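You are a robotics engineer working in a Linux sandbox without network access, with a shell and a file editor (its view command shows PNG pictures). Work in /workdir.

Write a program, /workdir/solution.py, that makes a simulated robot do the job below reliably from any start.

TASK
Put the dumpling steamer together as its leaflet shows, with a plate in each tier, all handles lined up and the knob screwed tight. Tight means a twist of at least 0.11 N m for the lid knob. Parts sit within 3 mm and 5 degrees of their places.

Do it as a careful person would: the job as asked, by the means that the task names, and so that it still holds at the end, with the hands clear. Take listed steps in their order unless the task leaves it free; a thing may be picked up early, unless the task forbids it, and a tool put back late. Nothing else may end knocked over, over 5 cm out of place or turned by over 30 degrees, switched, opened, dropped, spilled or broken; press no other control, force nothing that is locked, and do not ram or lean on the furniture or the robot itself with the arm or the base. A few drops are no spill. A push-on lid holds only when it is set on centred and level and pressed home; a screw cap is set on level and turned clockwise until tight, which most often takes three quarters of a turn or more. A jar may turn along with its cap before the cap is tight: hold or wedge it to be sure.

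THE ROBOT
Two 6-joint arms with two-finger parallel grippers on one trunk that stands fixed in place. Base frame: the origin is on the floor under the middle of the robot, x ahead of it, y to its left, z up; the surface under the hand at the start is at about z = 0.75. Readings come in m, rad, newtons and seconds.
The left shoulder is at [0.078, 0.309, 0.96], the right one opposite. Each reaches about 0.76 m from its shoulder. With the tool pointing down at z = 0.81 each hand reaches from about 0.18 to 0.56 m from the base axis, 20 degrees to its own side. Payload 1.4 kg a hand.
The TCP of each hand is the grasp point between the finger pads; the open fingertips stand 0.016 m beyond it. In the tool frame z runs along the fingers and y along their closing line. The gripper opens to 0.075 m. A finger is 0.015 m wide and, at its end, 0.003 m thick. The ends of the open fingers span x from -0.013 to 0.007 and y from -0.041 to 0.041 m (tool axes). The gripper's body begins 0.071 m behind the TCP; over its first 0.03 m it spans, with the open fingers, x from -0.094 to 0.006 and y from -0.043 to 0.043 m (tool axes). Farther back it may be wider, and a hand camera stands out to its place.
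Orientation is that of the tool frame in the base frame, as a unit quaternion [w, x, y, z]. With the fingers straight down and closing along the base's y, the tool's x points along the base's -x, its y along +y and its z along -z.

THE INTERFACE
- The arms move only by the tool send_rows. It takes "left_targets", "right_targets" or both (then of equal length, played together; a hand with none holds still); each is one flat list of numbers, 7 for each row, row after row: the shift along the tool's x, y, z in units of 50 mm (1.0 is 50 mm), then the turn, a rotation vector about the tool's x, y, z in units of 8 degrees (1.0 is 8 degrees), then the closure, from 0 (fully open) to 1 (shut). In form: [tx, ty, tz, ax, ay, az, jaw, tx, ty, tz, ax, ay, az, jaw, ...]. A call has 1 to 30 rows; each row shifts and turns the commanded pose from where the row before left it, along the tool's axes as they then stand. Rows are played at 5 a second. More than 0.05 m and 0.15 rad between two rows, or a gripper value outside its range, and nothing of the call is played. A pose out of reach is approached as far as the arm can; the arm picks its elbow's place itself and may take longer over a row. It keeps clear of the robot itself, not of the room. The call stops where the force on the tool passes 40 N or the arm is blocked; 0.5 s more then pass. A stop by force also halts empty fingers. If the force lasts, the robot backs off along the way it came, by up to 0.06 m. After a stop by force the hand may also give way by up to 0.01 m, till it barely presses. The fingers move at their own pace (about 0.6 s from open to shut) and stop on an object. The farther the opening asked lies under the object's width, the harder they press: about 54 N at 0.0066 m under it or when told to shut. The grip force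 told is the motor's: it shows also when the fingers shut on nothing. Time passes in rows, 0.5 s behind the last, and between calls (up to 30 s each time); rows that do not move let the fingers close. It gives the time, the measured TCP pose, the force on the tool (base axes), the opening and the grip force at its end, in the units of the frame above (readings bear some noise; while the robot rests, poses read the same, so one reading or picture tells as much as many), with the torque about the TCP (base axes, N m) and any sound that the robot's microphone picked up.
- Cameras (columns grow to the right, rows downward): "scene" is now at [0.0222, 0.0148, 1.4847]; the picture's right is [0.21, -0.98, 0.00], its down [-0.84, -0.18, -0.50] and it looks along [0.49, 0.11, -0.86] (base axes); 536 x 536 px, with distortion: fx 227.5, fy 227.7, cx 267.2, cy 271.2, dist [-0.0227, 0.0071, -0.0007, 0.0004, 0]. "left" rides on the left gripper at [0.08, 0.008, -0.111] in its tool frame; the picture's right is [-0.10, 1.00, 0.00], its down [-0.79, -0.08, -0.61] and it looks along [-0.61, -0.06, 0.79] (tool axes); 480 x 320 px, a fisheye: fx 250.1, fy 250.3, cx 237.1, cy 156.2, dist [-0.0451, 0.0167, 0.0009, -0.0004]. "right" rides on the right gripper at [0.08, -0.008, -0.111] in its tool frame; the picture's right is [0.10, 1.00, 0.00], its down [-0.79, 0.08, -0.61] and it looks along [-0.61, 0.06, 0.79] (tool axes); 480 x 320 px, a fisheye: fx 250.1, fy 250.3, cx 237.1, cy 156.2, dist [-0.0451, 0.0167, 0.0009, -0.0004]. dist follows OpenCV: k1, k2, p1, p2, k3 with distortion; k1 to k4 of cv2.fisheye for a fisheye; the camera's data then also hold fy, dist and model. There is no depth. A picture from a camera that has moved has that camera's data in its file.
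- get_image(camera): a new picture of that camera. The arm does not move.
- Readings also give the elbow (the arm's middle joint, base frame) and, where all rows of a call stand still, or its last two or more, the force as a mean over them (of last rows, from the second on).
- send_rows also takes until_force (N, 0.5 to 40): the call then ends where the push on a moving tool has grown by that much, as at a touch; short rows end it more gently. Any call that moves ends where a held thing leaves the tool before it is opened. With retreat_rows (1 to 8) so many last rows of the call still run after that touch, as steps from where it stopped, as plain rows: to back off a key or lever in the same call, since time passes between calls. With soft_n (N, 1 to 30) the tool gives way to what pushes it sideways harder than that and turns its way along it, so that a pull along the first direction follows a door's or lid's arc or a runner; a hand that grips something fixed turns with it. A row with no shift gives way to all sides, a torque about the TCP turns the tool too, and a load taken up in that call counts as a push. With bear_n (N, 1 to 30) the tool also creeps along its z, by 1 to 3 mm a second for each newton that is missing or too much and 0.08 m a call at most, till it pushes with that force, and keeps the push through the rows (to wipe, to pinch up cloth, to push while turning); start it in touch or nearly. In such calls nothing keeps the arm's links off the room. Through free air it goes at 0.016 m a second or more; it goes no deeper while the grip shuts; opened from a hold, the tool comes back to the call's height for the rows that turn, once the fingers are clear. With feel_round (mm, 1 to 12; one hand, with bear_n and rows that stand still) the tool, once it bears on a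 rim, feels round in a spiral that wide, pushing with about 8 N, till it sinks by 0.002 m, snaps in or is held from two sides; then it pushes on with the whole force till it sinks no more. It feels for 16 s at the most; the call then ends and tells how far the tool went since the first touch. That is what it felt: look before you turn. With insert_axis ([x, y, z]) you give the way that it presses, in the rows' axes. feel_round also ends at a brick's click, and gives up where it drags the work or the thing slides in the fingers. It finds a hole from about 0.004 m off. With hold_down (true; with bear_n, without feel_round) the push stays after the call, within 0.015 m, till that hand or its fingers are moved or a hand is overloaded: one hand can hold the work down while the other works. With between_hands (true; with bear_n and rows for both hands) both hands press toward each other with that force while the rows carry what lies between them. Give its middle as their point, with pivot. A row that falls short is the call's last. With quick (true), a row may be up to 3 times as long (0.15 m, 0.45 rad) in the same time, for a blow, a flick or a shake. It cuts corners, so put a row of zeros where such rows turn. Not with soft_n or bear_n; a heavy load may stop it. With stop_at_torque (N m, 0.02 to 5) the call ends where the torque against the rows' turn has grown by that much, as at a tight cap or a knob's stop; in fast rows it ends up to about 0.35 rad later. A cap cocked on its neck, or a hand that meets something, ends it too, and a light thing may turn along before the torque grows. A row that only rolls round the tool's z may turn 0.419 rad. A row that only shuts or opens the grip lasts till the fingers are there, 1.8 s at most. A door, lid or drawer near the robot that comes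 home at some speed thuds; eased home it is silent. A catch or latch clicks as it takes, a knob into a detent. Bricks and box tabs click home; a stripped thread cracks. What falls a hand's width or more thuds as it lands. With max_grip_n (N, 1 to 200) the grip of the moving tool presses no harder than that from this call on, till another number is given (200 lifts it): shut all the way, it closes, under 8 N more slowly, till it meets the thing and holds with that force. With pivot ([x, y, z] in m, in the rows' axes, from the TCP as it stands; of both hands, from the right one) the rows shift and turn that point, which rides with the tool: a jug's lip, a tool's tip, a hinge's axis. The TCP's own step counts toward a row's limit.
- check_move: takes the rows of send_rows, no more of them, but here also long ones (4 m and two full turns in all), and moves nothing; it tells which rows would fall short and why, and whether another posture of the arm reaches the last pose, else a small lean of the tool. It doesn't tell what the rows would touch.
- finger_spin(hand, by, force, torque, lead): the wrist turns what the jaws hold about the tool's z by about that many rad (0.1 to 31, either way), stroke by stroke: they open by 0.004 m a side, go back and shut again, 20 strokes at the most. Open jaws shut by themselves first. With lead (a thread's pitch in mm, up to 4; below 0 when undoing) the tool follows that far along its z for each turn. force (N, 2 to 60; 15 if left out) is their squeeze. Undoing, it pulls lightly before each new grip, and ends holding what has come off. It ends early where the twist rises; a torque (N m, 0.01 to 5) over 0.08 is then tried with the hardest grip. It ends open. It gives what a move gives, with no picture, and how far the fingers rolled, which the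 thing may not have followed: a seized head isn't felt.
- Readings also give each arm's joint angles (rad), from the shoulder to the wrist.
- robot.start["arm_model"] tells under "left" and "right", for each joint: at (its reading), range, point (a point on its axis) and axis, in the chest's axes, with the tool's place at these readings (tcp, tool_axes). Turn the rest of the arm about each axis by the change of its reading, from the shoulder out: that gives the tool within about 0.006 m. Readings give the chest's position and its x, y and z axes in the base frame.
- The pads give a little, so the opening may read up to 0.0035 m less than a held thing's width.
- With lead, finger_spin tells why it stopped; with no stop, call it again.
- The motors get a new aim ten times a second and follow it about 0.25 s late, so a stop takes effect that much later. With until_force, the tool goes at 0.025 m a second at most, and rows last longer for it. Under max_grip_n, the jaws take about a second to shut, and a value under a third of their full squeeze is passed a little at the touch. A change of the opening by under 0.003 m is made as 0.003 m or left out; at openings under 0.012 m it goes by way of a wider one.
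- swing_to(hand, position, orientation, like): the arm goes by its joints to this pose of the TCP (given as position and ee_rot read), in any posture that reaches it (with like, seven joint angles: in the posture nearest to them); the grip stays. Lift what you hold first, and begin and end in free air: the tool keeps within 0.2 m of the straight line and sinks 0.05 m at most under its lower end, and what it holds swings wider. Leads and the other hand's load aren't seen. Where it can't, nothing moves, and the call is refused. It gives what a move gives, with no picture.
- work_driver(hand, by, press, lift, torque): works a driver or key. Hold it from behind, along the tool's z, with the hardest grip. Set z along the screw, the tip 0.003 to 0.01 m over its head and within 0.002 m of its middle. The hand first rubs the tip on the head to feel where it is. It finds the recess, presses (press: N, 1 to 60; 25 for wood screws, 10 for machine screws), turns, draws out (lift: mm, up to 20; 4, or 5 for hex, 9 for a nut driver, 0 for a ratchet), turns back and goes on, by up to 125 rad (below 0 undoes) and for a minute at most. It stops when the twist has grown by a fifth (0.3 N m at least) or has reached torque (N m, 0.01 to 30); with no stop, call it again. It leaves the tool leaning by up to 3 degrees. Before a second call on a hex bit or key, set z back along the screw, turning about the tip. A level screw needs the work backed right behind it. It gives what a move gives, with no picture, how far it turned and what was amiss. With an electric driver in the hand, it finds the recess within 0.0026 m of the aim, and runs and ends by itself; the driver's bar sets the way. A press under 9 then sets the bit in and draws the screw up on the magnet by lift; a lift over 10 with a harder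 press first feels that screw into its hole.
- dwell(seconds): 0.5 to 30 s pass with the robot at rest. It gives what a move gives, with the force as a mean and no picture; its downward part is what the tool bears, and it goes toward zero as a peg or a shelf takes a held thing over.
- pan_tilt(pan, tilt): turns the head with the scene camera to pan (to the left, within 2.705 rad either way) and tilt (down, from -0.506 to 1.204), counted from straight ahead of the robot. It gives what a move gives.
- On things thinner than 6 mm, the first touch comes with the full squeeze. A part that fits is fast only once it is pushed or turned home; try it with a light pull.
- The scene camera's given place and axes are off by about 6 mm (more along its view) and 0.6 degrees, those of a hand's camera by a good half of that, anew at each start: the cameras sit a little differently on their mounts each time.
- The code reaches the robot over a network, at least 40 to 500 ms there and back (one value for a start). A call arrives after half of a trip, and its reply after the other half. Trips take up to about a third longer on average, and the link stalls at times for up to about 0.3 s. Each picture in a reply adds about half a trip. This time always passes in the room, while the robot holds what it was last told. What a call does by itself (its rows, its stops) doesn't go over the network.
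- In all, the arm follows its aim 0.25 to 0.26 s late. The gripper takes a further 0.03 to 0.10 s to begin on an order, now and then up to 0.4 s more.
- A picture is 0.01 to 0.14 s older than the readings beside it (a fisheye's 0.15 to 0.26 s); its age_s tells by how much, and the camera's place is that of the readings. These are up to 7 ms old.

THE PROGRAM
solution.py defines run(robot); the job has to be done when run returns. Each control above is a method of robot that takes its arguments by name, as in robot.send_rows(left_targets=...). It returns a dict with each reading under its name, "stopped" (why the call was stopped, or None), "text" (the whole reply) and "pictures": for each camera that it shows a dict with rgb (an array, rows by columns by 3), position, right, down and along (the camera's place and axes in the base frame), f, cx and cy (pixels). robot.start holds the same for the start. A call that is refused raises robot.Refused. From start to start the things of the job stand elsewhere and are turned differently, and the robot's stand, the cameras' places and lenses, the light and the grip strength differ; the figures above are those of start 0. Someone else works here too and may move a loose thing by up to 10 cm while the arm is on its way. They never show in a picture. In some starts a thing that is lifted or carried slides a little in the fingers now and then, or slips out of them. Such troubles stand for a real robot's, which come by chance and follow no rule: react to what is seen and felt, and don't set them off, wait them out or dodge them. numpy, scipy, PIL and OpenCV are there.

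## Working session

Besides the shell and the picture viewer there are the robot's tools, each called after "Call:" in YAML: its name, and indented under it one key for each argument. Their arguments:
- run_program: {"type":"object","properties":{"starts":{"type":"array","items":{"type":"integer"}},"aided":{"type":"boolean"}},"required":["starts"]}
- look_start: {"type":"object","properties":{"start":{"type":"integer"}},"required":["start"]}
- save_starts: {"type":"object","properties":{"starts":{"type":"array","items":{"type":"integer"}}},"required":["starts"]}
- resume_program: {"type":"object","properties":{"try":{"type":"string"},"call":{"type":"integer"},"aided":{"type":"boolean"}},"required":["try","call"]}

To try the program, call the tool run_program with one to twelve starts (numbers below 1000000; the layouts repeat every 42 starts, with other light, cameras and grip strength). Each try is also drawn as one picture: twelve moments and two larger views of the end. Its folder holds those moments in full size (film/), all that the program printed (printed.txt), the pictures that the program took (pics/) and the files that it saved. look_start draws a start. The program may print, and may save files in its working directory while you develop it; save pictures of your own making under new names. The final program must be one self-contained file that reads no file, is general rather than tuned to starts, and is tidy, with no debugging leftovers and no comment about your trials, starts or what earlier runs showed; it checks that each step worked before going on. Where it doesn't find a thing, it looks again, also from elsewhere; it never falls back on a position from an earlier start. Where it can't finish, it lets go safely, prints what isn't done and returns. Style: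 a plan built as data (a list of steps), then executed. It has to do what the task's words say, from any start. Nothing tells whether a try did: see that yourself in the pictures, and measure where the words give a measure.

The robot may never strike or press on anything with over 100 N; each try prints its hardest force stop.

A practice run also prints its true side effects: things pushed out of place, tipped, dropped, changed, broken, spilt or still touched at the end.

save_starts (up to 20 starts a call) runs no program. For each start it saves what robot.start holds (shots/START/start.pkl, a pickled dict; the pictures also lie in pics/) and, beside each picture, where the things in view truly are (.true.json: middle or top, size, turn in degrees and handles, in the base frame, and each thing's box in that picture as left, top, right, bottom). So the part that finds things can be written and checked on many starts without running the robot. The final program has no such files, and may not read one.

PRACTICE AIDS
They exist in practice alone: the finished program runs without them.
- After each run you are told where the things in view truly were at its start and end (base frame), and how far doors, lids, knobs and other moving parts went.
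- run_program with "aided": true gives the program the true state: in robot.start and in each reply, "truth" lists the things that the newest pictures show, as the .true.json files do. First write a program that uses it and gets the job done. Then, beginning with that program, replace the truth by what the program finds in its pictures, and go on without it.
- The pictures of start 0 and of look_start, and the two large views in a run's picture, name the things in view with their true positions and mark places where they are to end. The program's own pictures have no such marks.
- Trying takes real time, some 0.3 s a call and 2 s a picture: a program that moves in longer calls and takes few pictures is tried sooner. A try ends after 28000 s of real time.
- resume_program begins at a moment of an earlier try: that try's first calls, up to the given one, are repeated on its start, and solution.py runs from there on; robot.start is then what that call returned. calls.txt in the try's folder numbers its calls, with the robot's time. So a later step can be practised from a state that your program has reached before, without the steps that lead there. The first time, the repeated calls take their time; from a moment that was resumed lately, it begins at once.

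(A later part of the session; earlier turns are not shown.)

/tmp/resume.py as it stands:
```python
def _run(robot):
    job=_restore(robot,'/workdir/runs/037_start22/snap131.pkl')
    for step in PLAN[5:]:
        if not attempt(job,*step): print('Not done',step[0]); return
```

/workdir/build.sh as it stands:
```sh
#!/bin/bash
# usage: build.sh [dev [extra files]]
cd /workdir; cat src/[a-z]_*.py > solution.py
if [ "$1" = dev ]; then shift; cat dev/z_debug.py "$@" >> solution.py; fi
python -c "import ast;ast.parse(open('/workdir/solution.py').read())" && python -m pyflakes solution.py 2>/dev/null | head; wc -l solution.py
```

```bash
cd /workdir && cat src/f_hand.py dev/z_debug.py dev/resume.sh dev/sm.sh
```

```text
# ---------------------------------------------------------------- a hand and its camera

MOUNT = {'right': frame([.0804, -.0079, -.1106], rot([-.53357, -.48381, 1.41545]))}
MOUNT['left'] = np.diag([1., -1, 1, 1]) @ MOUNT['right'] @ np.diag([-1., 1, 1, 1])
FOUND = {'pot': .25, 'tier': .25, 'plate': .25, 'lid': .25, 'knob': .25}
SURE = {'pot': .4, 'tier': .45, 'plate': .45, 'lid': .45, 'knob': .45}
FRICTION = np.array([2.5, 6, 4.5, 4, 3.5, 3]) * 1e-3    # how far each joint stays behind its order (rad)
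SLOW = dict(step=4 * MM, turn=1.5 * DEG)


class Trouble(Exception):
    """Something did not work out; the step may be tried again."""


class Hand:
    """An arm with its gripper and camera. Its true tool frame T is the reading, corrected by the nearest looks."""

    def __init__(self, robot, side, readings):
        self.robot, self.side, self.readings = robot, side, readings
        self.mount, self.errors = MOUNT[side], []
        self.aim, self.lag, self.opening = self.read, np.zeros(6), OPEN
        self.load = self.grip = None
        self.trail, self.bumped = [self.read], False

    def reading(self, name):
        return self.readings[f'{self.side}_{name}']

    @property
    def read(self):
        return frame(self.reading('position'), Rotation.from_quat(np.roll(self.reading('ee_rot'), -1)).as_matrix())

    @property
    def T(self):
        return self.true(self.read)

    @property
    def width(self):
        return self.reading('gripper_width')

    @property
    def balls(self):
        own = hand_balls(round(self.width / MM))
        arm = np.vstack([forearm(self.side, self.T), along_arm(self.side, self.T, np.linspace(0, 1, 5), 0)])
        return np.vstack([np.c_[apply(self.T, own[:, :3]), own[:, 3]], np.c_[arm, [ARM_RADIUS] * len(arm)]])

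    def swing(self, read):
        return rot(UP * -SIGN[self.side] * joints(self.side, read)[0])

    def error_at(self, read):
        """The shift and the turn from a reading to the true tool frame."""
        if not self.errors:
            return np.zeros((2, 3))
        weights = [(span(read, T) + 1e-4) ** -4 for T, _ in self.errors]
        return np.average([error for _, error in self.errors], 0, weights) @ self.swing(read).T

    def true(self, read):
        shift, turn = self.error_at(read)
        return frame(read[:3, 3] + shift, rot(turn) @ read[:3, :3])

    def as_read(self, T):
        read = T
        for _ in range(3):
            shift, turn = self.error_at(read)
            read = frame(T[:3, 3] - shift, rot(-turn) @ T[:3, :3])
        return read

    def carry_load(self):
        if self.load:
            self.load.T = self.T @ inverse(self.grip)

    def play(self, steps, **options):
        """Sends steps (frames, each relative to the one before) as rows."""
        rows = [[*D[:3, 3] / .05, *rotvec(D[:3, :3]) / (8 * DEG), 1 - self.opening / OPEN] for D in steps]
        for k in range(0, len(rows), 30):
            self.readings.update(self.robot.send_rows(**{self.side + '_targets': np.ravel(rows[k:k + 30]).tolist()}, **options))
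            if self.load and self.width < WIDTH[self.load.kind] / 3:
                self.load = None
            self.carry_load()
            if 'leant on' in self.readings['text'] and not self.bumped:
                self.bumped = True
                raise Trouble(f'the {self.side} arm touches something')
            if self.readings['stopped']:
                self.aim, self.lag = self.read, np.zeros(6)
                raise Trouble(f'the {self.side} hand {self.readings["stopped"]}')

    def move(self, way, step=.035, turn=6 * DEG, onward=False, **options):
        """Takes the tool through these frames. With `onward` it goes on from its last aim, as it must when in touch."""
        frames = sweep([self.aim if onward else self.read, *map(self.as_read, way)], step, turn)
        angles, orders = joints(self.side, frames), []
        for T, q, change in zip(frames, angles, np.diff(angles, axis=0, prepend=angles[:1])):
            self.lag = np.clip(self.lag + 4 * change, -FRICTION, FRICTION)
            orders.append(T @ inverse(tool_at(self.side, q)) @ tool_at(self.side, q + self.lag))
        self.trail, self.aim = frames, frames[-1]
        self.play([inverse(A) @ B for A, B in zip(orders, orders[1:])] + [np.eye(4)], **options)

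    def reach(self, goal, within, tries=4):
        """Brings the tool to a frame nearby, in free air, making up for what the soft joints leave out."""
        for _ in range(tries):
            distance, angle = gap(self.T, goal)
            if miss(self.T, goal) < within and angle < 1.5 * DEG:
                break
            short = .3 * (self.T - goal)[:3, 3] * (distance < 5 * MM)
            self.move([shifted(goal, short)], step=.012, turn=4 * DEG)

    def creep(self, p):
        """Shifts the tool sideways to a point, against whatever it drags along."""
        for _ in range(4):
            lack = (p - self.T[:3, 3]) * [1, 1, 0]
            if np.linalg.norm(lack) > .6 * MM:
                self.move([shifted(self.true(self.aim), lack)], step=3 * MM, onward=True)

    def retrace(self):
        """Goes back the way it came, after the arm has touched something."""
        reached = np.argmin([span(self.read, T) for T in self.trail])
        self.move([self.true(T) for T in self.trail[reached::-1]])
        self.bumped = False

    def set_jaws(self, opening, force=200):
        self.opening = opening
        self.play([np.eye(4)], max_grip_n=force)

    def take(self, part, force):
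        self.set_jaws(0, force)
        if self.width < WIDTH[part.kind] / 3:
            raise Trouble(f'the {self.side} hand has missed the {part.kind}')
        self.load, self.grip = part, inverse(part.T) @ self.T

    def let_go(self, opening):
        self.load = self.grip = None
        self.set_jaws(opening)

    def picture(self):
        return View(self.robot.get_image(camera=self.side)['pictures'][self.side])

    def calibrate(self):
        """Finds how the camera sits on the hand, from the open fingers in its picture."""
        view, fingers = self.picture(), [Part('fingers', np.eye(4))]
        view.T, view.sigma = self.mount, spread_of(4, 4, .4, .4)
        refine([view], [(fingers, FIXED)], (10, 8, 6, 4, 3, 2, 1.5, 1, 1))
        self.mount = view.T
        return quality(support(view, fingers)[0]) > .3

    def view(self):
        """A new picture with the hand and its load left out. It also finds how the load now sits in the fingers."""
        view = self.picture()
        view.T = self.T @ self.mount
        view.blank_all(self.T, (*finger_pieces(self.width), BODY, RACK), 2)
        if self.load:
            self.find_load(view)
            view.blank_all(self.load.T, self.load.shape.pieces, 2)
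        view.pivot, view.sigma = inverse(self.mount)[:3, 3], spread_of(7, 5, 2, 2)
        return view

    def find_load(self, view):
        camera = view.T
        view.sigma = spread_of(.1, .1, 1, 1)
        for reach, leans in ((0, ()), (7 * DEG, ring(10 * DEG, 0, 6))):
            self.carry_load()
            score = locate(view, [self.load], spread_of(2, 2, 3, 3), (), reach, leans)
            grip, view.T = inverse(self.load.T) @ view.T @ inverse(self.mount), camera
            if score > SURE[self.load.kind]:
                break
        if score < FOUND[self.load.kind]:
            raise Trouble(f'the {self.load.kind} is not in the {self.side} hand')
        self.grip = grip
        self.carry_load()

    def trust(self, view):
        """Takes a fitted view's camera as the truth about where the hand is."""
        read, true = self.read, view.T @ inverse(self.mount)
        error = np.array([(true - read)[:3, 3], rotvec(true[:3, :3] @ read[:3, :3].T)]) @ self.swing(read)
        self.errors = [known for known in self.errors if span(known[0], read) > .08] + [(read, error)]
        self.carry_load()


# ======== development hooks
import sys, pickle, os, time, traceback
np.set_printoptions(precision=1, suppress=True, linewidth=200, floatmode='fixed')
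_KIND={'steamer pot':'pot','steamer tier':'tier','steamer lid':'lid','perforated plate':'plate','lid knob':'knob'}
class _D: truth=[]; t=0; n=0; calls=0; pic=0; job=None; f=None; last={}
def note(*a):
    if _D.f is None: _D.f=open('trace.txt','w')
    print(f'{_D.t:6.1f} c{_D.calls}',*a,file=_D.f,flush=True)
def _who(n=2,m=3):
    f=sys._getframe(n); out=[]
    while f and len(out)<m:
        if not f.f_code.co_name.startswith(('_','<')): out.append(f.f_code.co_name)
        f=f.f_back
    return '<'.join(out)
def _true(part):
    c=apply(part.T,UP*part.shape.height/2)
    ts=[t for t in _D.truth if _KIND.get(t['name'])==part.kind]
    return min(ts,key=lambda t:np.linalg.norm(t['centre']-c)) if ts else None
def _err(part):
    t=_true(part)
    if not t: return ''
    c=apply(part.T,UP*part.shape.height/2)
    return f"{part.kind} err {(c-t['centre'])/MM} yaw {wrap(yaw_of(part.T)-t['yaw']*DEG,np.pi)/DEG if part.shape.handle_z else 0:.1f} tilt {tilt_of(part.T)/DEG:.1f}/{t['tilt']}"
def _rel(a,b):
    ta,tb=_true(a),_true(b)
    if not ta or not tb: return ''
    return f"TRUE {a.kind}-{b.kind} {(np.array(ta['centre'])-tb['centre'])/MM-UP*(a.shape.height-b.shape.height)/2/MM} yaw {wrap((ta['yaw']-tb['yaw'])*DEG,np.pi)/DEG:.0f} tilt {ta['tilt']} EST {(apply(a.T,UP*a.shape.height/2)-UP*a.shape.height/2-b.p)/MM} yaw {wrap(yaw_of(a.T)-yaw_of(b.T),np.pi)/DEG:.1f} tilt {tilt_of(a.T)/DEG:.1f}"
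def _draw(view,parts,around=(),sc=2,im=None):
    if im is None:
        im=cv2.resize((255*(view.rgb[...,::-1]/255.)**.8).astype(np.uint8),None,fx=sc,fy=sc,interpolation=cv2.INTER_CUBIC)
    m=cv2.resize(view.open,None,fx=sc,fy=sc,interpolation=cv2.INTER_NEAREST); im[cv2.Canny(m*255,50,100)>0]=(255,128,0)
    for e in edges_of(view,parts,around):
        if not len(e.pixels): continue
        o,b=e.match(.8)
        for q,a,bb in zip(e.pixels,e.along,b):
            q=(q+.5)*sc-.5; cv2.line(im,tuple(((q-a*sc*.6)*16).astype(int)),tuple(((q+a*sc*.6)*16).astype(int)),(0,255,0) if bb>.4 else (0,0,255),1,cv2.LINE_AA,4)
    return im
def _save(view,im,tag):
    os.makedirs('fits',exist_ok=True)
    im=np.ascontiguousarray(im[::-1,::-1]) if view.fisheye else im.copy()
    cv2.putText(im,f'{_D.pic} {tag}',(5,22),0,.7,(0,255,255),2); cv2.imwrite(f'fits/{_D.pic:03d}.jpg',im,[1,85])
_locate=locate
def locate(view,parts,sigma,around=(),reach=9*DEG,leans=()):
    t0=time.process_time(); rel=inverse(view.T)@parts[-1].T
    case=dict(T=view.T,pivot=view.pivot,vsigma=view.sigma,open=np.packbits(view.open),parts=[(p.kind,p.T) for p in parts],sigma=sigma,around=[(p.kind,p.T) for p in around],reach=reach,leans=leans,pic=_D.pic,who=_who(),truth=_D.truth)
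    h=_D.job.hands.get(_D.cam); case.update(read=h.read,mount=h.mount,side=h.side)
    q=_locate(view,parts,sigma,around,reach,leans)
    d,a=gap(rel,inverse(view.T)@parts[-1].T)
    s=support(view,parts,around).sum(0)
    case.update(q=q,T2=view.T,parts2=[p.T for p in parts]); pickle.dump(case,open('cases.pkl','ab'))
    note(f'  pic{_D.pic} {_who()} q {q:.2f} ({s[0,1]:.0f}+{s[1,1]:.0f}) moved {d/MM:.1f} {a/DEG:.1f} {_err(parts[-1]) if "find_load" not in _who() else parts[-1].kind} [{time.process_time()-t0:.1f}s]')
    view._im=_draw(view,parts,around,im=getattr(view,'_im',None)); _save(view,view._im,f'{_who()} {q:.2f}')
    return q
def _wrap(cls,name,after):
    f=getattr(cls,name)
    def _g(self,*a,**k):
        r=f(self,*a,**k); after(self,r,*a,**k); return r
    setattr(cls,name,_g)
def _after_trust(h,r,view):
    b=h.error_at(h.read); s=f'    bias {b[0]/MM} {b[1]/DEG}'
    if h.load and _D.job.stack: s+=' '+_rel(h.load,_D.job.stack[0] if h.load.kind!='knob' else _D.job.stack[-1])
    note(s)
_wrap(Hand,'trust',_after_trust)
def _after_load(h,r,view):
    g=inverse(h.grip); note(f'    in hand {g[:3,3]/MM} z {g[:3,2]*57.3} w {h.width/MM:.1f}')
_wrap(Hand,'find_load',_after_load)
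def _after_move(h,r,way,**k):
    e=(h.read-h.aim)[:3,3]/MM; s=''
    if h.load and _D.job.stack and apart(h.load.T,_D.job.stack[0].T)<.03: s=_rel(h.load,_D.job.stack[0] if h.load.kind!='knob' else _D.job.stack[-1])
    note(f'{h.side} {_who(3,2)} n{len(way)} to {(h.T[:3,3]/MM).round().astype(int)} off {e} {gap(h.read,h.aim)[1]/DEG:.1f} F {np.array(h.reading("contact_force"))} Tz {h.reading("ft_torque")[2]:.2f} {s}')
_wrap(Hand,'move',_after_move)
_wrap(Hand,'set_jaws',lambda h,r,o,*a,**k:note(f'{h.side} jaws {o/MM:.0f} -> {h.width/MM:.1f} {h.reading("grip_force")}'))
_wrap(Hand,'calibrate',lambda h,r:note(f'{h.side} mount {r} {(h.mount-MOUNT[h.side])[:3,3]/MM}'))
def _after_survey(j,r,*a):
    note('SURVEY stack',len(j.stack),_err(j.stack[0]) if j.stack else '')
    if not j.stack or len(j.stack)==1 or j.failures:
        for p in j.loose: note('   ',(p.p/MM).round().astype(int),_err(p) or p.kind)
    pickle.dump(dict(calls=_D.calls,pic=_D.pic,T=j.scene.T,stack=[(p.kind,p.T) for p in j.stack],loose=[(p.kind,p.T) for p in j.loose],on_table=j.on_table,truth=_D.truth,head_bias=j.head_bias,hands={s:(h.mount,h.errors) for s,h in j.hands.items()}),open('surveys.pkl','ab'))
    _save(j.scene,_draw(j.scene,j.stack+j.loose),'survey')
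_wrap(Job,'survey',_after_survey)
def _after_plan(j,w):
    T=w.part.T@w.grip; G=w.goal@w.grip
    note(f'PLAN {w.part.kind} {w.side} final {w.final} cost {w.cost:.1f} from {(w.part.p/MM).round()} to {(w.goal[:3,3]/MM).round()} tilt {np.arccos(-T[2,2])/DEG:.0f} yaw {np.arctan2(-T[0,1],T[1,1])/DEG:.0f} -> {np.arctan2(-G[0,1],G[1,1])/DEG:.0f}')
_pick=Job.pick
def _pick2(self,w): _after_plan(self,w); return _pick(self,w)
Job.pick=_pick2
_poses=knob_poses
def knob_poses(view,knob,around):
    global locate
    l=locate; locate=_locate; r=_poses(view,knob,around); locate=l
    b=max(r,key=lambda f:f[0]); note(f'  pic{_D.pic} POSES',' '.join(f'{q*100:.0f}' for q,_ in r),_err(Part('knob',b[1])))
    T=view.T; p=Part('knob',b[1]); _locate(view,[p],spread_of(1,1,.5,2),around,10*DEG); _save(view,_draw(view,[p]),'poses'); view.T=T
    return r
_wrap(Job,'misfit',lambda j,r,p:note(f'    misfit {_who(3,2)} {r:.2f} {_rel(p,j.handled[-1])}'))
_wrap(Job,'__init__',lambda j,r,*a:setattr(_D,'job',j))
def _stack_truth(j):
    ts=[t for t in _D.truth if t['name'] in _KIND]; pot=[t for t in ts if 'pot' in t['name']] 
    if not pot: return ''
    pot=pot[0]; c=np.array(pot['centre'])
    on=sorted([t for t in ts if np.linalg.norm((t['centre']-c)[:2])<.02 and t is not pot and 'plate' not in t['name']],key=lambda t:t['foot_top_z'][0])
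    return ' '.join(f"{_KIND[t['name']][0]}({(t['centre'][0]-c[0])*1e3:.0f},{(t['centre'][1]-c[1])*1e3:.0f};{wrap(t['yaw']-pot['yaw'],180):.0f})" for t in on)+f" pot {pot['centre'][:2]} {pot['yaw']}"
def _after_read(j,views,*a):
    pot=j.stack[0]
    note('    STACK est',' '.join(f"{p.kind[0]}({(p.p-pot.p)[0]/MM:.1f},{(p.p-pot.p)[1]/MM:.1f};{twist_of(p,pot)/DEG:.1f})" for p in j.handled[1:]),'TRUE',_stack_truth(j))
    for k,view in enumerate(views): _D.pic-=1-k; _save(view,_draw(view,j.handled),'read_stack'); _D.pic+=1-k
_wrap(Job,'read_stack',_after_read)
def _knob_truth():
    k=[t for t in _D.truth if t['name']=='lid knob']; l=[t for t in _D.truth if t['name']=='steamer lid']
    return f"TRUE knob z {(k[0]['centre'][2]-l[0]['centre'][2])*1e3+10:.0f} rel yaw {(k[0]['yaw']-l[0]['yaw'])%360:.0f} lid {l[0]['centre']} yaw {l[0]['yaw']} tilt {l[0]['tilt']}" if k and l else ''
_wrap(Job,'read_knob',lambda j,r,*a:note(f'KNOB {r/MM:.1f} screwed {j.screwed/DEG:.0f}',_knob_truth()))
_wrap(Job,'stroke',lambda j,r,*a:note(f'STROKE {r[0]/DEG:.0f} {r[1]}'))
_wrap(Job,'plan_stroke',lambda j,g:note('STROKEPLAN',len(g),np.arccos(-g[0,2,2])/DEG,np.arctan2(-g[[0,-1],0,1],g[[0,-1],1,1])/DEG))
_attempt=attempt
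def attempt(job,name,*a):
    note('STEP',name); r=_attempt(job,name,*a); note('DONE' if r else 'FAILED',name)
    _snap(job); return r
def _snap(job):
    import copy
    st=dict(calls=_D.calls,wall=Room.wall,job={k:v for k,v in job.__dict__.items() if k not in('robot','hands','scene','stack','loose','ghosts')},ghosts=[(p.kind,p.T) for p in job.ghosts],stack=[(p.kind,p.T) for p in job.stack],loose=[(p.kind,p.T) for p in job.loose],
        scene=(_D.scene_pic,job.scene.T),hands={s:{k:v for k,v in h.__dict__.items() if k not in('robot','load')} for s,h in job.hands.items()})
    pickle.dump(st,open(f'snap{_D.calls}.pkl','wb'))
def _restore(robot,path):
    st=pickle.load(open(path,'rb')); job=Job(robot); job.__dict__.update(st['job'])
    job.stack=[Part(*x) for x in st['stack']]; job.loose=[Part(*x) for x in st['loose']]; job.ghosts=[Part(*x) for x in st.get('ghosts',[])]
    _D.scene_pic=st['scene'][0]; job.scene=View(st['scene'][0]); job.scene.T=st['scene'][1]
    for s,h in job.hands.items(): h.__dict__.update(st['hands'][s])
    _D.calls=st['calls']; Room.wall=st.get('wall',Room.wall); return job
_init=Trouble.__init__
def _trouble(self,*a): note('TROUBLE',*a,_who()); _init(self,*a)
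Trouble.__init__=_trouble
class _Robot:
    def __init__(s,r): s.r=r; s.start=r.start; s.Refused=r.Refused; _D.truth=r.start.get('truth',[])
    def __getattr__(s,name):
        def _call(**k):
            rep=getattr(s.r,name)(**k); _D.calls+=1; _D.t=rep.get('time_s',_D.t); _D.truth=rep.get('truth',_D.truth)
            extra=[l for l in rep['text'].split('\n') if not l.startswith(('left_','right_','chest','head','time','left joints','right joints','taken'))]
            if extra: note('  TEXT',[e[:200] for e in extra])
            pickle.dump((name,k,{a:b for a,b in rep.items() if a not in('pictures','text')},_who(2,4)),open('calls.pkl','ab'))
            for c,p in rep.get('pictures',{}).items():
                _D.pic+=1; _D.cam=c; _D.scene_pic=p if c=='scene' else getattr(_D,'scene_pic',None); pickle.dump((_D.pic,c,p),open('pics.pkl','ab'))
            return rep
        return _call
_run=run
def run(robot):
    try: _run(_Robot(robot))
    except Exception: note(traceback.format_exc()); print(traceback.format_exc()[-600:])
    print('time',_D.t,'calls',_D.calls,'pics',_D.pic,'cpu',round(time.process_time()))
def _all_truth(j):
    ts=[t for t in _D.truth if t['name'] in _KIND]; pot=[t for t in ts if 'pot' in t['name']]
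    if not pot: return ''
    c=np.array(pot[0]['centre']); on=sorted([t for t in ts if np.linalg.norm((t['centre']-c)[:2])<.02 and t is not pot[0]],key=lambda t:t['foot_top_z'][0])
    return ' '.join(f"{_KIND[t['name']][0]}({(t['centre'][0]-c[0])*1e3:.0f},{(t['centre'][1]-c[1])*1e3:.0f})" for t in on)+f" pot {pot[0]['centre'][:2]}"
_centre=Job.centre
def _centre2(j,hand,*x):
    a=_all_truth(j); r=_centre(j,hand,*x); note('CENTRE',a,'->',_all_truth(j),'|',_stack_truth(j)); return r
_wrap(Hand,'creep',lambda h,r,p:note('  CREEP',p[:2]/MM,h.T[:2,3]/MM,_all_truth(_D.job)))
Job.centre=_centre2
#!/bin/bash
# usage: resume.sh RUN SNAP first_step_index [extra.py]  -> builds a dev solution that goes on from a snapshot
cd /workdir
cat > /tmp/resume.py <<EOT
def _run(robot):
    job=_restore(robot,'/workdir/runs/$1/snap$2.pkl')
    for step in PLAN[$3:]:
        if not attempt(job,*step): print('Not done',step[0]); return
EOT
shift; shift; shift
./build.sh dev /tmp/resume.py "$@"
#!/bin/bash
# short summary of runs
for r in "$@"; do for d in /workdir/runs/${r}*; do echo "== $(basename $d)"; grep "${G:-TROUBLE\|FAILED\|Error\|line [0-9]}" $d/trace.txt | grep -v 'torque grew' | cut -c1-${W:-190}; done; done
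```

```bash
cd /workdir && dev/resume.sh 039_start22 724 15 && ls runs | tail -8
```

```text
2158 solution.py
037_start7
038_start22
039_start11
039_start22
039_start29
039_start31
039_start32
039_start38
```

Call:
resume_program:
  try: "039_start22"
  call: 724
  aided: true

```text
start 22: the program ran to its end; ended at 1630 s after 184 calls; force stops 0; side effects: none; picture: runs/040_start22/film.png
truly, at the start (base frame, m): steamer pot middle [0.525, 0.068, 0.785], turned -90.0 degrees; steamer tier middle [0.44, 0.31, 0.784], turned -64.0 degrees; perforated plate middle [0.401, -0.137, 0.77], turned -121.0 degrees; steamer tier middle [0.61, 0.304, 0.784], turned -64.0 degrees; perforated plate middle [0.589, -0.163, 0.77], turned -94.0 degrees; steamer tier middle [0.447, 0.5, 0.784], turned -64.0 degrees; perforated plate middle [0.405, -0.378, 0.77], turned -111.0 degrees; steamer lid middle [0.617, 0.494, 0.78], turned -64.0 degrees; lid knob middle [0.585, -0.338, 0.77], turned 89.0 degrees; plate board middle [0.502, -0.24, 0.754], turned -94.0 degrees; tier board middle [0.529, 0.402, 0.754], turned -92.0 degrees
truly, at the end (base frame, m): steamer pot middle [0.526, 0.067, 0.785], turned -88.0 degrees; steamer tier middle [0.527, 0.068, 0.878], turned -86.0 degrees; steamer tier middle [0.526, 0.067, 0.92], turned -87.0 degrees; steamer tier middle [0.527, 0.067, 0.836], turned -87.0 degrees; steamer lid middle [0.526, 0.067, 0.958], turned -87.0 degrees; lid knob middle [0.526, 0.067, 0.98], turned 86.0 degrees; plate board middle [0.502, -0.24, 0.754], turned -94.0 degrees
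time 1629.6 calls 908 pics 87 cpu 214
```

```bash
cd /workdir && grep 'STACK\|TROUBLE\|STEP\|DONE\|FAILED' runs/040_start22/trace.txt | cut -c1-220; grep -n 'align' runs/040_start22/trace.txt | cut -c1-200 | head -40
```

```text
   0.0 c724 STEP straighten the stack
1239.6 c729     STACK est t(1.4,0.1;-2.5) t(3.4,-0.2;-1.9) t(4.5,-0.2;-2.3) l(6.8,-1.1;-3.7) TRUE t(1,0;-2) t(3,0;-1) t(5,0;-2) l(6,-1;-3) k(6,-1;-10) pot [0.526, 0.067] -88.0
1266.5 c743     STACK est t(1.4,-1.0;-1.3) t(2.7,0.7;-1.1) t(4.4,-0.0;-1.9) l(8.0,-1.0;-2.6) TRUE t(1,0;-1) t(2,0;-1) t(4,0;-2) l(6,-1;-3) k(6,-1;-9) pot [0.526, 0.067] -87.0
1272.7 c746     STACK est t(1.4,-0.9;-0.9) t(2.6,0.7;-0.9) t(3.8,-0.0;-2.2) l(8.0,-0.9;-2.4) TRUE t(1,0;-1) t(2,0;-1) t(4,0;-1) l(6,-1;-2) k(6,-1;-9) pot [0.526, 0.067] -87.0
1279.0 c749     STACK est t(1.3,-0.7;-0.9) t(2.5,0.7;-0.9) t(3.6,0.0;-2.2) l(8.0,-0.9;-2.5) TRUE t(1,0;-1) t(2,0;-1) t(4,0;-1) l(6,-1;-2) k(6,-1;-9) pot [0.526, 0.067] -87.0
1285.3 c752     STACK est t(0.9,-0.7;-0.8) t(2.2,0.6;-0.7) t(3.1,0.0;-2.2) l(8.0,-1.2;-2.1) TRUE t(1,0;0) t(2,0;-1) t(4,0;-1) l(5,-1;-2) k(5,-1;-9) pot [0.526, 0.067] -87.0
1295.6 c757     STACK est t(1.2,-0.1;0.1) t(3.1,-0.0;-0.5) t(4.8,-0.1;-0.7) l(7.5,-1.0;-2.1) TRUE t(1,0;0) t(2,0;-1) t(4,0;-1) l(5,-1;-2) k(5,-1;-9) pot [0.526, 0.067] -87.0
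1319.2 c768     STACK est t(1.3,-0.2;0.1) t(3.1,-1.1;-0.9) t(5.2,0.2;-0.8) l(8.0,-1.6;-2.4) TRUE t(1,0;0) t(3,0;-1) t(4,0;-1) l(6,-1;-2) k(6,-1;-9) pot [0.526, 0.067] -87.0
1326.0 c771     STACK est t(1.3,-0.1;0.0) t(1.4,-1.4;-1.0) t(3.4,-0.1;-0.8) l(6.2,-1.7;-2.5) TRUE t(1,0;0) t(1,-1;-1) t(2,-1;-1) l(4,-1;-2) k(4,-1;-9) pot [0.526, 0.067] -87.0
1332.7 c774     STACK est t(1.4,-0.2;0.0) t(1.4,-1.2;-1.1) t(3.4,-0.2;-0.8) l(6.0,-1.7;-2.4) TRUE t(1,0;0) t(1,-1;-1) t(2,-1;-1) l(4,-1;-2) k(4,-1;-9) pot [0.526, 0.067] -87.0
1339.5 c777     STACK est t(1.3,-0.3;-0.1) t(-0.4,-1.5;-0.9) t(1.6,-0.4;-0.7) l(4.2,-1.9;-2.2) TRUE t(1,0;0) t(-1,-1;0) t(0,0;-1) l(2,-1;-2) k(2,-1;-8) pot [0.526, 0.067] -87.0
1351.0 c782     STACK est t(0.9,-0.5;0.1) t(-0.2,-0.5;0.1) t(1.3,-0.2;-0.2) l(4.0,-1.2;-1.8) TRUE t(1,0;0) t(-1,-1;0) t(0,0;-1) l(2,-1;-2) k(2,-1;-8) pot [0.526, 0.067] -87.0
1377.2 c795     STACK est t(1.0,-0.8;-0.4) t(-0.4,-0.8;-0.4) t(1.6,-0.8;-1.0) l(0.8,-1.6;-0.1) TRUE t(1,0;0) t(-1,-1;0) t(0,0;-1) l(-1,-1;-1) k(-1,-1;-7) pot [0.526, 0.067] -87.0
1383.8 c798     STACK est t(0.9,-0.9;-0.3) t(-0.8,-0.4;-0.3) t(1.1,-0.7;-0.8) l(-0.5,-0.5;1.4) TRUE t(1,0;0) t(-1,-1;0) t(0,0;-1) l(-1,0;0) k(-2,0;-6) pot [0.526, 0.067] -87.0
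1390.6 c801     STACK est t(1.3,-1.2;-0.2) t(-0.8,-0.4;-0.2) t(1.1,-0.6;-0.8) l(-0.3,-0.3;1.6) TRUE t(1,0;0) t(-1,-1;0) t(0,0;-1) l(-1,0;0) k(-1,0;-6) pot [0.526, 0.067] -87.0
1401.7 c806     STACK est t(1.2,-1.1;-0.2) t(-0.8,-1.0;0.1) t(1.1,-0.9;-0.6) l(-0.8,-0.3;0.5) TRUE t(1,0;0) t(-1,-1;0) t(0,0;-1) l(-1,0;0) k(-1,0;-6) pot [0.526, 0.067] -87.0
1426.1 c816     STACK est t(1.5,-0.8;-0.1) t(-1.0,0.5;-0.2) t(1.1,0.4;-0.2) l(-0.1,1.1;1.4) TRUE t(1,0;0) t(-1,-1;0) t(0,0;-1) l(-1,0;0) k(-1,0;-6) pot [0.526, 0.067] -87.0
1432.9 c819     STACK est t(1.5,-0.6;-0.1) t(-0.9,0.5;-0.2) t(1.2,0.6;-0.2) l(0.0,1.3;1.4) TRUE t(1,0;0) t(-1,-1;0) t(0,0;-1) l(-1,0;0) k(-1,0;-6) pot [0.526, 0.067] -87.0
1439.1 c822     STACK est t(1.3,-0.6;-0.2) t(-1.0,0.5;-0.3) t(1.3,0.5;-0.1) l(-0.1,1.3;1.5) TRUE t(1,0;0) t(-1,-1;0) t(0,0;-1) l(-1,0;0) k(-1,0;-6) pot [0.526, 0.067] -87.0
1445.3 c825     STACK est t(1.3,-0.6;-0.2) t(-1.0,0.4;-0.4) t(0.7,0.6;-0.6) l(-0.1,1.3;1.3) TRUE t(1,0;0) t(-1,-1;0) t(0,0;-1) l(-1,0;0) k(-1,0;-6) pot [0.526, 0.067] -87.0
1456.7 c830     STACK est t(1.7,-0.8;-0.2) t(-0.4,-0.4;0.0) t(1.3,-0.2;-0.9) l(-0.8,0.2;0.4) TRUE t(1,0;0) t(-1,-1;0) t(0,0;-1) l(-2,0;0) k(-2,0;-7) pot [0.526, 0.067] -87.0
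1482.2 c842     STACK est t(1.0,-0.6;-0.5) t(-1.3,0.4;-0.5) t(0.5,0.3;-0.6) l(-0.9,1.1;1.1) TRUE t(0,0;0) t(-1,-1;0) t(0,0;0) l(-2,0;1) k(-2,0;-6) pot [0.526, 0.067] -88.0
1488.9 c845     STACK est t(1.2,-0.2;-0.1) t(-1.0,0.8;-0.3) t(0.9,0.8;-0.2) l(-0.6,1.7;1.5) TRUE t(1,0;0) t(-1,0;0) t(0,0;0) l(-1,0;1) k(-1,0;-6) pot [0.526, 0.067] -88.0
1495.4 c848     STACK est t(1.2,-0.1;-0.2) t(-0.9,0.9;-0.3) t(0.9,0.8;-0.2) l(-0.3,1.7;1.6) TRUE t(1,0;0) t(-1,0;0) t(0,0;0) l(-1,0;1) k(-1,0;-6) pot [0.526, 0.067] -88.0
1502.0 c851     STACK est t(1.3,-0.4;0.0) t(-0.7,0.4;-0.2) t(0.7,0.7;1.2) l(2.3,1.7;-15.6) TRUE t(1,0;0) t(-1,0;1) t(1,1;2) l(2,1;-15) k(2,1;-22) pot [0.526, 0.067] -88.0
1513.2 c856     STACK est t(0.9,-0.1;0.1) t(0.2,0.3;0.1) t(1.7,0.9;1.2) l(3.9,1.6;-15.9) TRUE t(1,0;0) t(-1,0;1) t(1,1;2) l(2,1;-15) k(2,1;-22) pot [0.526, 0.067] -88.0
1540.8 c868     STACK est t(0.3,-0.5;-0.3) t(0.7,0.9;0.7) t(2.7,1.2;1.6) l(1.6,2.0;1.8) TRUE t(1,0;0) t(0,1;2) t(2,2;3) l(1,3;2) k(1,3;-5) pot [0.526, 0.067] -88.0
1546.8 c871     STACK est t(0.6,-0.7;-0.3) t(1.0,0.8;0.7) t(2.8,1.1;1.8) l(1.9,2.0;2.4) TRUE t(1,0;0) t(0,1;2) t(2,2;3) l(1,3;3) k(1,3;-4) pot [0.526, 0.067] -88.0
1552.8 c874     STACK est t(0.4,-0.5;-0.3) t(1.1,0.9;0.8) t(2.9,1.1;1.8) l(2.2,1.8;2.6) TRUE t(1,0;0) t(0,1;2) t(2,2;3) l(1,3;3) k(1,3;-4) pot [0.526, 0.067] -88.0
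1558.9 c877     STACK est t(0.5,-0.4;-0.4) t(1.0,0.9;0.8) t(2.8,1.2;1.7) l(2.1,1.3;2.6) TRUE t(1,0;0) t(0,1;2) t(2,2;3) l(1,2;3) k(1,2;-4) pot [0.526, 0.067] -88.0
1569.2 c882     STACK est t(0.8,-0.2;0.3) t(1.3,0.8;1.2) t(2.9,1.5;2.2) l(2.6,1.7;2.0) TRUE t(1,0;0) t(0,1;2) t(2,2;3) l(1,2;3) k(1,2;-4) pot [0.526, 0.067] -88.0
1593.1 c894     STACK est t(0.6,0.1;-0.3) t(0.8,1.1;0.8) t(1.4,-0.6;-1.0) l(1.7,0.5;-0.1) TRUE t(1,0;1) t(1,1;2) t(1,0;0) l(1,0;1) k(1,0;-6) pot [0.526, 0.067] -88.0
1598.8 c897     STACK est t(0.4,0.1;-0.4) t(0.5,1.3;0.8) t(0.4,-0.3;0.3) l(0.4,0.6;0.1) TRUE t(1,0;1) t(1,1;2) t(0,0;1) l(0,0;1) k(0,0;-6) pot [0.526, 0.067] -88.0
1609.1 c902     STACK est t(1.0,0.1;0.2) t(1.4,0.8;1.5) t(1.3,-0.3;0.1) l(1.3,-0.1;0.2) TRUE t(1,0;1) t(1,1;2) t(0,0;1) l(0,0;1) k(0,0;-6) pot [0.526, 0.067] -88.0
1609.1 c902 DONE straighten the stack
1609.1 c902 STEP hands clear
1629.6 c908 DONE hands clear
13:1250.7 c731   pic3 look<hold<align q 0.58 (270+139) moved 4.1 0.7 knob err [-2.9 -5.2 -0.5] yaw 0.0 tilt 0.0/0 [1.8s]
16:1256.8 c733 right hold<align n2 to [523 -32 854] off [ 1.7 -0.5  1.4] 0.5 F [-1.4 -1.5  1.4] Tz 0.02 
17:1256.8 c734   pic4 look<hold<align q 0.56 (168+111) moved 3.5 0.3 knob err [-2.9 -5.2 -0.5] yaw 0.0 tilt 0.0/0 [0.5s]
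23:1261.8 c739   pic5 look<hold<align q 0.55 (174+111) moved 0.8 0.1 knob err [-2.9 -5.2 -0.5] yaw 0.0 tilt 0.0/0 [0.5s]
26:1266.5 c741 right align<line_up n1 to [526 -32 854] off [ 2.8 -0.7  2.5] 0.9 F [-3.2 -0.3  0.4] Tz -0.04 
27:1266.5 c742   pic6 look<read_stack<align q 0.59 (307+105) moved 0.3 0.9 knob err [-4.3 -5.0 -0.5] yaw 0.0 tilt 0.0/0 [0.5s]
29:1266.5 c743   pic7 look<read_stack<align q 0.41 (162+88) moved 3.1 0.6 knob err [-4.3 -5.0 -0.5] yaw 0.0 tilt 0.0/0 [0.5s]
34:1272.7 c744 right align<line_up n1 to [525 -28 855] off [2.8 0.0 2.2] 0.9 F [-2.3 -0.1 -0.4] Tz -0.01 
35:1272.7 c745   pic8 look<read_stack<align q 0.59 (316+104) moved 0.6 0.4 knob err [-3.2 -4.0 -0.5] yaw 0.0 tilt 0.0/0 [0.5s]
37:1272.7 c746   pic9 look<read_stack<align q 0.49 (165+86) moved 1.1 0.3 knob err [-3.2 -4.0 -0.5] yaw 0.0 tilt 0.0/0 [0.5s]
42:1279.0 c747 right align<line_up n1 to [527 -30 855] off [ 3.6 -0.7  2.3] 1.1 F [-0.9 -0.8  0.7] Tz -0.13 
43:1279.0 c748   pic10 look<read_stack<align q 0.58 (335+103) moved 1.0 0.8 knob err [-3.1 -3.9 -0.5] yaw 0.0 tilt 0.0/0 [0.7s]
45:1279.0 c749   pic11 look<read_stack<align q 0.50 (162+86) moved 1.5 0.6 knob err [-3.1 -3.9 -0.5] yaw 0.0 tilt 0.0/0 [0.5s]
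50:1285.3 c750 right align<line_up n1 to [527 -30 855] off [ 4.4 -1.4  2.3] 1.1 F [-1.2  0.7 -0.1] Tz -0.09 
51:1285.3 c751   pic12 look<read_stack<align q 0.58 (346+103) moved 0.8 0.5 knob err [-2.0 -4.1 -0.5] yaw 0.0 tilt 0.0/0 [0.6s]
53:1285.3 c752   pic13 look<read_stack<align q 0.52 (165+84) moved 1.2 0.4 knob err [-2.0 -4.1 -0.5] yaw 0.0 tilt 0.0/0 [0.5s]
59:1293.3 c754 right unhold<align n1 to [526 -75 870] off [-3.0  1.2 -1.7] 0.8 F [ 0.0  0.8 -1.5] Tz -0.05 
69:1306.5 c759   pic16 look<hold<align q 0.53 (293+133) moved 4.4 1.9 knob err [-1.2 -5.0 -0.5] yaw 0.0 tilt 0.1/0 [1.9s]
72:1312.5 c761 right hold<align n2 to [529 -32 897] off [ 0.2 -0.5  2.1] 0.3 F [-1.7 -0.3  1.9] Tz 0.04 
73:1312.5 c762   pic17 look<hold<align q 0.54 (246+125) moved 4.0 0.7 knob err [-1.2 -5.0 -0.5] yaw 0.0 tilt 0.1/0 [0.5s]
76:1314.4 c764   pic18 look<hold<align q 0.53 (246+123) moved 0.3 0.2 knob err [-1.2 -5.0 -0.5] yaw 0.0 tilt 0.1/0 [0.6s]
79:1319.2 c766 right align<line_up n1 to [531 -31 895] off [ 3.0  1.2 -0.3] 0.8 F [ 3.5 -0.1 -0.8] Tz -0.11 
80:1319.2 c767   pic19 look<read_stack<align q 0.56 (357+111) moved 1.2 0.8 knob err [-5.3 -5.0 -0.5] yaw 0.0 tilt 0.1/0 [0.7s]
82:1319.2 c768   pic20 look<read_stack<align q 0.41 (237+100) moved 3.6 1.2 knob err [-5.3 -5.0 -0.5] yaw 0.0 tilt 0.1/0 [0.5s]
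87:1326.0 c769 right align<line_up n1 to [529 -32 894] off [ 4.0 -0.3 -0.4] 1.0 F [ 5.0  0.9 -0.1] Tz -0.12 
88:1326.0 c770   pic21 look<read_stack<align q 0.60 (312+110) moved 1.2 0.6 knob err [-2.8 -4.5 -0.5] yaw 0.0 tilt 0.1/0 [0.6s]
90:1326.0 c771   pic22 look<read_stack<align q 0.48 (239+99) moved 2.0 0.4 knob err [-2.8 -4.5 -0.5] yaw 0.0 tilt 0.1/0 [0.6s]
95:1332.7 c772 right align<line_up n1 to [529 -32 894] off [ 4.8 -1.5 -0.5] 1.2 F [3.5 0.1 0.0] Tz -0.10 
96:1332.7 c773   pic23 look<read_stack<align q 0.60 (287+110) moved 1.1 0.6 knob err [-2.9 -4.3 -0.4] yaw 0.0 tilt 0.1/0 [0.6s]
98:1332.7 c774   pic24 look<read_stack<align q 0.50 (237+101) moved 1.6 0.4 knob err [-2.9 -4.3 -0.4] yaw 0.0 tilt 0.1/0 [0.5s]
103:1339.5 c775 right align<line_up n1 to [527 -32 894] off [ 4.1 -2.5 -0.5] 1.1 F [ 1.2 -0.6 -0.5] Tz -0.08 
104:1339.5 c776   pic25 look<read_stack<align q 0.61 (281+110) moved 1.0 0.4 knob err [-1.1 -4.5 -0.4] yaw 0.0 tilt 0.1/0 [0.6s]
106:1339.5 c777   pic26 look<read_stack<align q 0.53 (238+97) moved 1.1 0.2 knob err [-1.1 -4.5 -0.4] yaw 0.0 tilt 0.1/0 [0.6s]
112:1348.5 c779 right unhold<align n1 to [527 -76 910] off [-2.9  3.1 -1.1] 0.8 F [-0.8  1.5 -0.3] Tz 0.01 
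122:1362.4 c784   pic29 look<hold<align q 0.58 (187+128) moved 4.4 0.4 knob err [-1.7 -5.2 -0.4] yaw 0.0 tilt 0.2/0 [1.9s]
125:1368.6 c786 right hold<align n2 to [529 -33 955] off [ 0.0 -0.4 -1.2] 0.4 F [-8.7 -0.7  0.3] Tz -0.02 
126:1368.6 c787   pic30 look<hold<align q 0.46 (206+149) moved 1.1 0.2 knob err [-1.7 -5.2 -0.4] yaw 0.0 tilt 0.2/0 [0.6s]
129:1370.6 c789   pic31 look<hold<align q 0.51 (201+129) moved 1.0 0.1 knob err [-1.7 -5.2 -0.4] yaw 0.0 tilt 0.2/0 [0.6s]
132:1372.5 c791   pic32 look<hold<align q 0.52 (200+130) moved 0.2 0.1 knob err [-1.7 -5.2 -0.4] yaw 0.0 tilt 0.2/0 [0.5s]
135:1377.2 c793 right align<line_up n1 to [528 -32 954] off [ 0.1 -0.2 -3.3] 1.0 F [-3.2  0.5 -0.6] Tz -0.05 
```

```bash
cd /workdir && awk '$2>="c830" && $2<="c871"' runs/040_start22/trace.txt | grep -v bias | cut -c1-200
```

```text
1456.7 c830   pic52 look<read_stack<inspect q 0.43 (297+132) moved 1.5 0.8 knob err [-1.8 -3.6 -0.3] yaw 0.0 tilt 0.2/0 [2.3s]
1456.7 c830     STACK est t(1.7,-0.8;-0.2) t(-0.4,-0.4;0.0) t(1.3,-0.2;-0.9) l(-0.8,0.2;0.4) TRUE t(1,0;0) t(-1,-1;0) t(0,0;-1) l(-2,0;0) k(-2,0;-7) pot [0.526, 0.067] -87.0
1468.2 c831 right travel<hold n1 to [531 -79 870] off [-0.6  0.3 -0.2] 0.3 F [-12.9   0.8   1.7] Tz -0.02 
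1468.2 c832   pic53 look<hold<align q 0.53 (280+139) moved 4.2 0.5 knob err [-2.6 -4.7 -0.3] yaw 0.0 tilt 0.2/0 [2.0s]
1471.9 c833 right reach<hold n1 to [529 -59 859] off [-1.6 -0.9 -3.6] 0.4 F [ 1.9 -0.9  0.7] Tz 0.02 
1473.0 c834 right reach<hold n1 to [530 -59 861] off [-0.0 -0.1 -0.8] 0.4 F [-1.8 -0.7  0.1] Tz 0.01 
1475.5 c835 right hold<align n2 to [531 -32 857] off [ 1.8 -0.1  3.4] 0.4 F [ 1.1 -0.8  0.9] Tz 0.04 
1475.5 c836   pic54 look<hold<align q 0.55 (179+111) moved 3.6 0.4 knob err [-2.6 -4.7 -0.3] yaw 0.0 tilt 0.2/0 [0.5s]
1477.5 c837 right reach<hold n1 to [529 -32 852] off [-1.1  0.6 -1.2] 0.4 F [ 1.6 -0.8  2.0] Tz -0.05 
1477.5 c838   pic55 look<hold<align q 0.60 (174+110) moved 0.6 0.2 knob err [-2.6 -4.7 -0.3] yaw 0.0 tilt 0.2/0 [0.5s]
1481.1 c839 right jaws 0 -> 35.7 33.8
1482.2 c840 right align<line_up n1 to [528 -32 850] off [-0.6 -0.5 -3.8] 0.2 F [ 1.4  0.4 -1.4] Tz -0.04 
1482.2 c841   pic56 look<read_stack<align q 0.57 (223+109) moved 2.2 0.4 knob err [-4.2 -3.8 -0.3] yaw 0.0 tilt 0.2/0 [0.7s]
1482.2 c842   pic57 look<read_stack<align q 0.54 (162+90) moved 1.8 0.8 knob err [-4.2 -3.8 -0.3] yaw 0.0 tilt 0.2/0 [0.5s]
1482.2 c842     STACK est t(1.0,-0.6;-0.5) t(-1.3,0.4;-0.5) t(0.5,0.3;-0.6) l(-0.9,1.1;1.1) TRUE t(0,0;0) t(-1,-1;0) t(0,0;0) l(-2,0;1) k(-2,0;-6) pot [0.526, 0.067] -88.0
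1488.9 c843 right align<line_up n1 to [529 -32 849] off [ 0.2 -0.9 -4.0] 0.3 F [-2.5 -0.8 -0.8] Tz -0.02 
1488.9 c844   pic58 look<read_stack<align q 0.56 (225+111) moved 2.4 0.4 knob err [-4.5 -3.2 -0.3] yaw 0.0 tilt 0.2/0 [0.7s]
1488.9 c845   pic59 look<read_stack<align q 0.54 (162+88) moved 2.0 0.6 knob err [-4.5 -3.2 -0.3] yaw 0.0 tilt 0.2/0 [0.5s]
1488.9 c845     STACK est t(1.2,-0.2;-0.1) t(-1.0,0.8;-0.3) t(0.9,0.8;-0.2) l(-0.6,1.7;1.5) TRUE t(1,0;0) t(-1,0;0) t(0,0;0) l(-1,0;1) k(-1,0;-6) pot [0.526, 0.067] -88.0
1495.4 c846 right align<line_up n1 to [529 -32 849] off [ 1.1 -1.1 -4.0] 0.4 F [-2.8 -0.6 -0.9] Tz -0.03 
1495.4 c847   pic60 look<read_stack<align q 0.53 (224+110) moved 3.0 0.4 knob err [-4.5 -3.0 -0.3] yaw 0.0 tilt 0.2/0 [0.6s]
1495.4 c848   pic61 look<read_stack<align q 0.54 (162+88) moved 1.8 0.5 knob err [-4.5 -3.0 -0.3] yaw 0.0 tilt 0.2/0 [0.6s]
1495.4 c848     STACK est t(1.2,-0.1;-0.2) t(-0.9,0.9;-0.3) t(0.9,0.8;-0.2) l(-0.3,1.7;1.6) TRUE t(1,0;0) t(-1,0;0) t(0,0;0) l(-1,0;1) k(-1,0;-6) pot [0.526, 0.067] -88.0
1502.0 c849 right align<line_up n1 to [529 -32 849] off [ 2.1 -1.4 -4.1] 0.5 F [-1.9 -0.9 -0.6] Tz -0.10 
1502.0 c850   pic62 look<read_stack<align q 0.50 (223+111) moved 4.6 1.2 knob err [-7.3 -4.0 -0.3] yaw 0.0 tilt 0.2/0 [0.7s]
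1502.0 c851   pic63 look<read_stack<align q 0.53 (163+88) moved 1.8 0.5 knob err [-7.3 -4.0 -0.3] yaw 0.0 tilt 0.2/0 [0.5s]
1502.0 c851     STACK est t(1.3,-0.4;0.0) t(-0.7,0.4;-0.2) t(0.7,0.7;1.2) l(2.3,1.7;-15.6) TRUE t(1,0;0) t(-1,0;1) t(1,1;2) l(2,1;-15) k(2,1;-22) pot [0.526, 0.067] -88.0
1508.8 c852 right jaws 75 -> 74.8 0.2
1510.6 c853 right unhold<align n1 to [529 -76 867] off [-2.9  2.6 -0.6] 0.5 F [-0.2  0.6 -0.2] Tz 0.02 
1513.2 c854 right travel<stand_by n1 to [ 438 -110 1032] off [ 0.9 -2.3  1.9] 0.7 F [ 0.0  0.1 -3.4] Tz -0.04 
1513.2 c855   pic64 look<read_stack<inspect q 0.54 (268+134) moved 1.2 0.3 knob err [-3.4 -4.1 -0.3] yaw 0.0 tilt 0.2/0 [2.0s]
1513.2 c856   pic65 look<read_stack<inspect q 0.47 (301+128) moved 2.6 0.5 knob err [-3.4 -4.1 -0.3] yaw 0.0 tilt 0.2/0 [2.4s]
1513.2 c856     STACK est t(0.9,-0.1;0.1) t(0.2,0.3;0.1) t(1.7,0.9;1.2) l(3.9,1.6;-15.9) TRUE t(1,0;0) t(-1,0;1) t(1,1;2) l(2,1;-15) k(2,1;-22) pot [0.526, 0.067] -88.0
1524.5 c857 right travel<hold n1 to [495 -73 973] off [-0.7  0.8 -0.5] 0.5 F [-0.1 -0.5  0.7] Tz -0.05 
1524.5 c858   pic66 look<hold<align q 0.56 (214+135) moved 1.4 0.5 knob err [-1.8 -4.2 -0.3] yaw 0.0 tilt 0.2/0 [1.9s]
1528.0 c859 right reach<hold n1 to [498 -53 966] off [-1.7  0.1  0.2] 0.2 F [-0.1  0.2  0.2] Tz 0.01 
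1530.7 c860 right hold<align n2 to [507 -27 957] off [1.7 0.5 0.7] 0.3 F [-2.5 -2.2  0.9] Tz 0.02 
1530.7 c861   pic67 look<hold<align q 0.48 (226+139) moved 2.1 0.5 knob err [-1.8 -4.2 -0.3] yaw 0.0 tilt 0.2/0 [0.5s]
1532.6 c862 right reach<hold n1 to [507 -28 955] off [ 0.1 -0.1 -1.0] 0.5 F [ 1.4  0.0 -1.0] Tz 0.02 
1533.7 c863 right reach<hold n1 to [506 -28 957] off [ 0.4 -0.5  0.7] 0.4 F [ 3.2  0.1 -0.2] Tz -0.02 
1533.7 c864   pic68 look<hold<align q 0.48 (227+138) moved 0.9 0.2 knob err [-1.8 -4.2 -0.3] yaw 0.0 tilt 0.2/0 [0.5s]
1537.1 c865 right jaws 0 -> 35.7 34.0
1540.8 c866 right align<line_up n1 to [533 -31 954] off [ 1.3 -0.8 -1.3] 0.6 F [-4.2 -0.1  0.8] Tz 0.02 
1540.8 c867   pic69 look<read_stack<align q 0.51 (263+124) moved 3.2 0.9 knob err [-3.1 -7.0 -1.3] yaw 0.0 tilt 0.2/0 [0.6s]
1540.8 c868   pic70 look<read_stack<align q 0.48 (217+115) moved 4.4 0.5 knob err [-3.1 -7.0 -1.3] yaw 0.0 tilt 0.2/0 [0.5s]
1540.8 c868     STACK est t(0.3,-0.5;-0.3) t(0.7,0.9;0.7) t(2.7,1.2;1.6) l(1.6,2.0;1.8) TRUE t(1,0;0) t(0,1;2) t(2,2;3) l(1,3;2) k(1,3;-5) pot [0.526, 0.067] -88.0
1546.8 c869 right align<line_up n1 to [532 -28 956] off [ 1.0  0.1 -1.2] 0.6 F [-4.4 -0.1 -0.2] Tz -0.01 
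1546.8 c870   pic71 look<read_stack<align q 0.49 (261+125) moved 1.8 0.2 knob err [-2.1 -6.7 -1.2] yaw 0.0 tilt 0.2/0 [0.5s]
1546.8 c871   pic72 look<read_stack<align q 0.49 (215+114) moved 0.1 0.3 knob err [-2.1 -6.7 -1.2] yaw 0.0 tilt 0.2/0 [0.5s]
1546.8 c871     STACK est t(0.6,-0.7;-0.3) t(1.0,0.8;0.7) t(2.8,1.1;1.8) l(1.9,2.0;2.4) TRUE t(1,0;0) t(0,1;2) t(2,2;3) l(1,3;3) k(1,3;-4) pot [0.526, 0.067] -88.0
```

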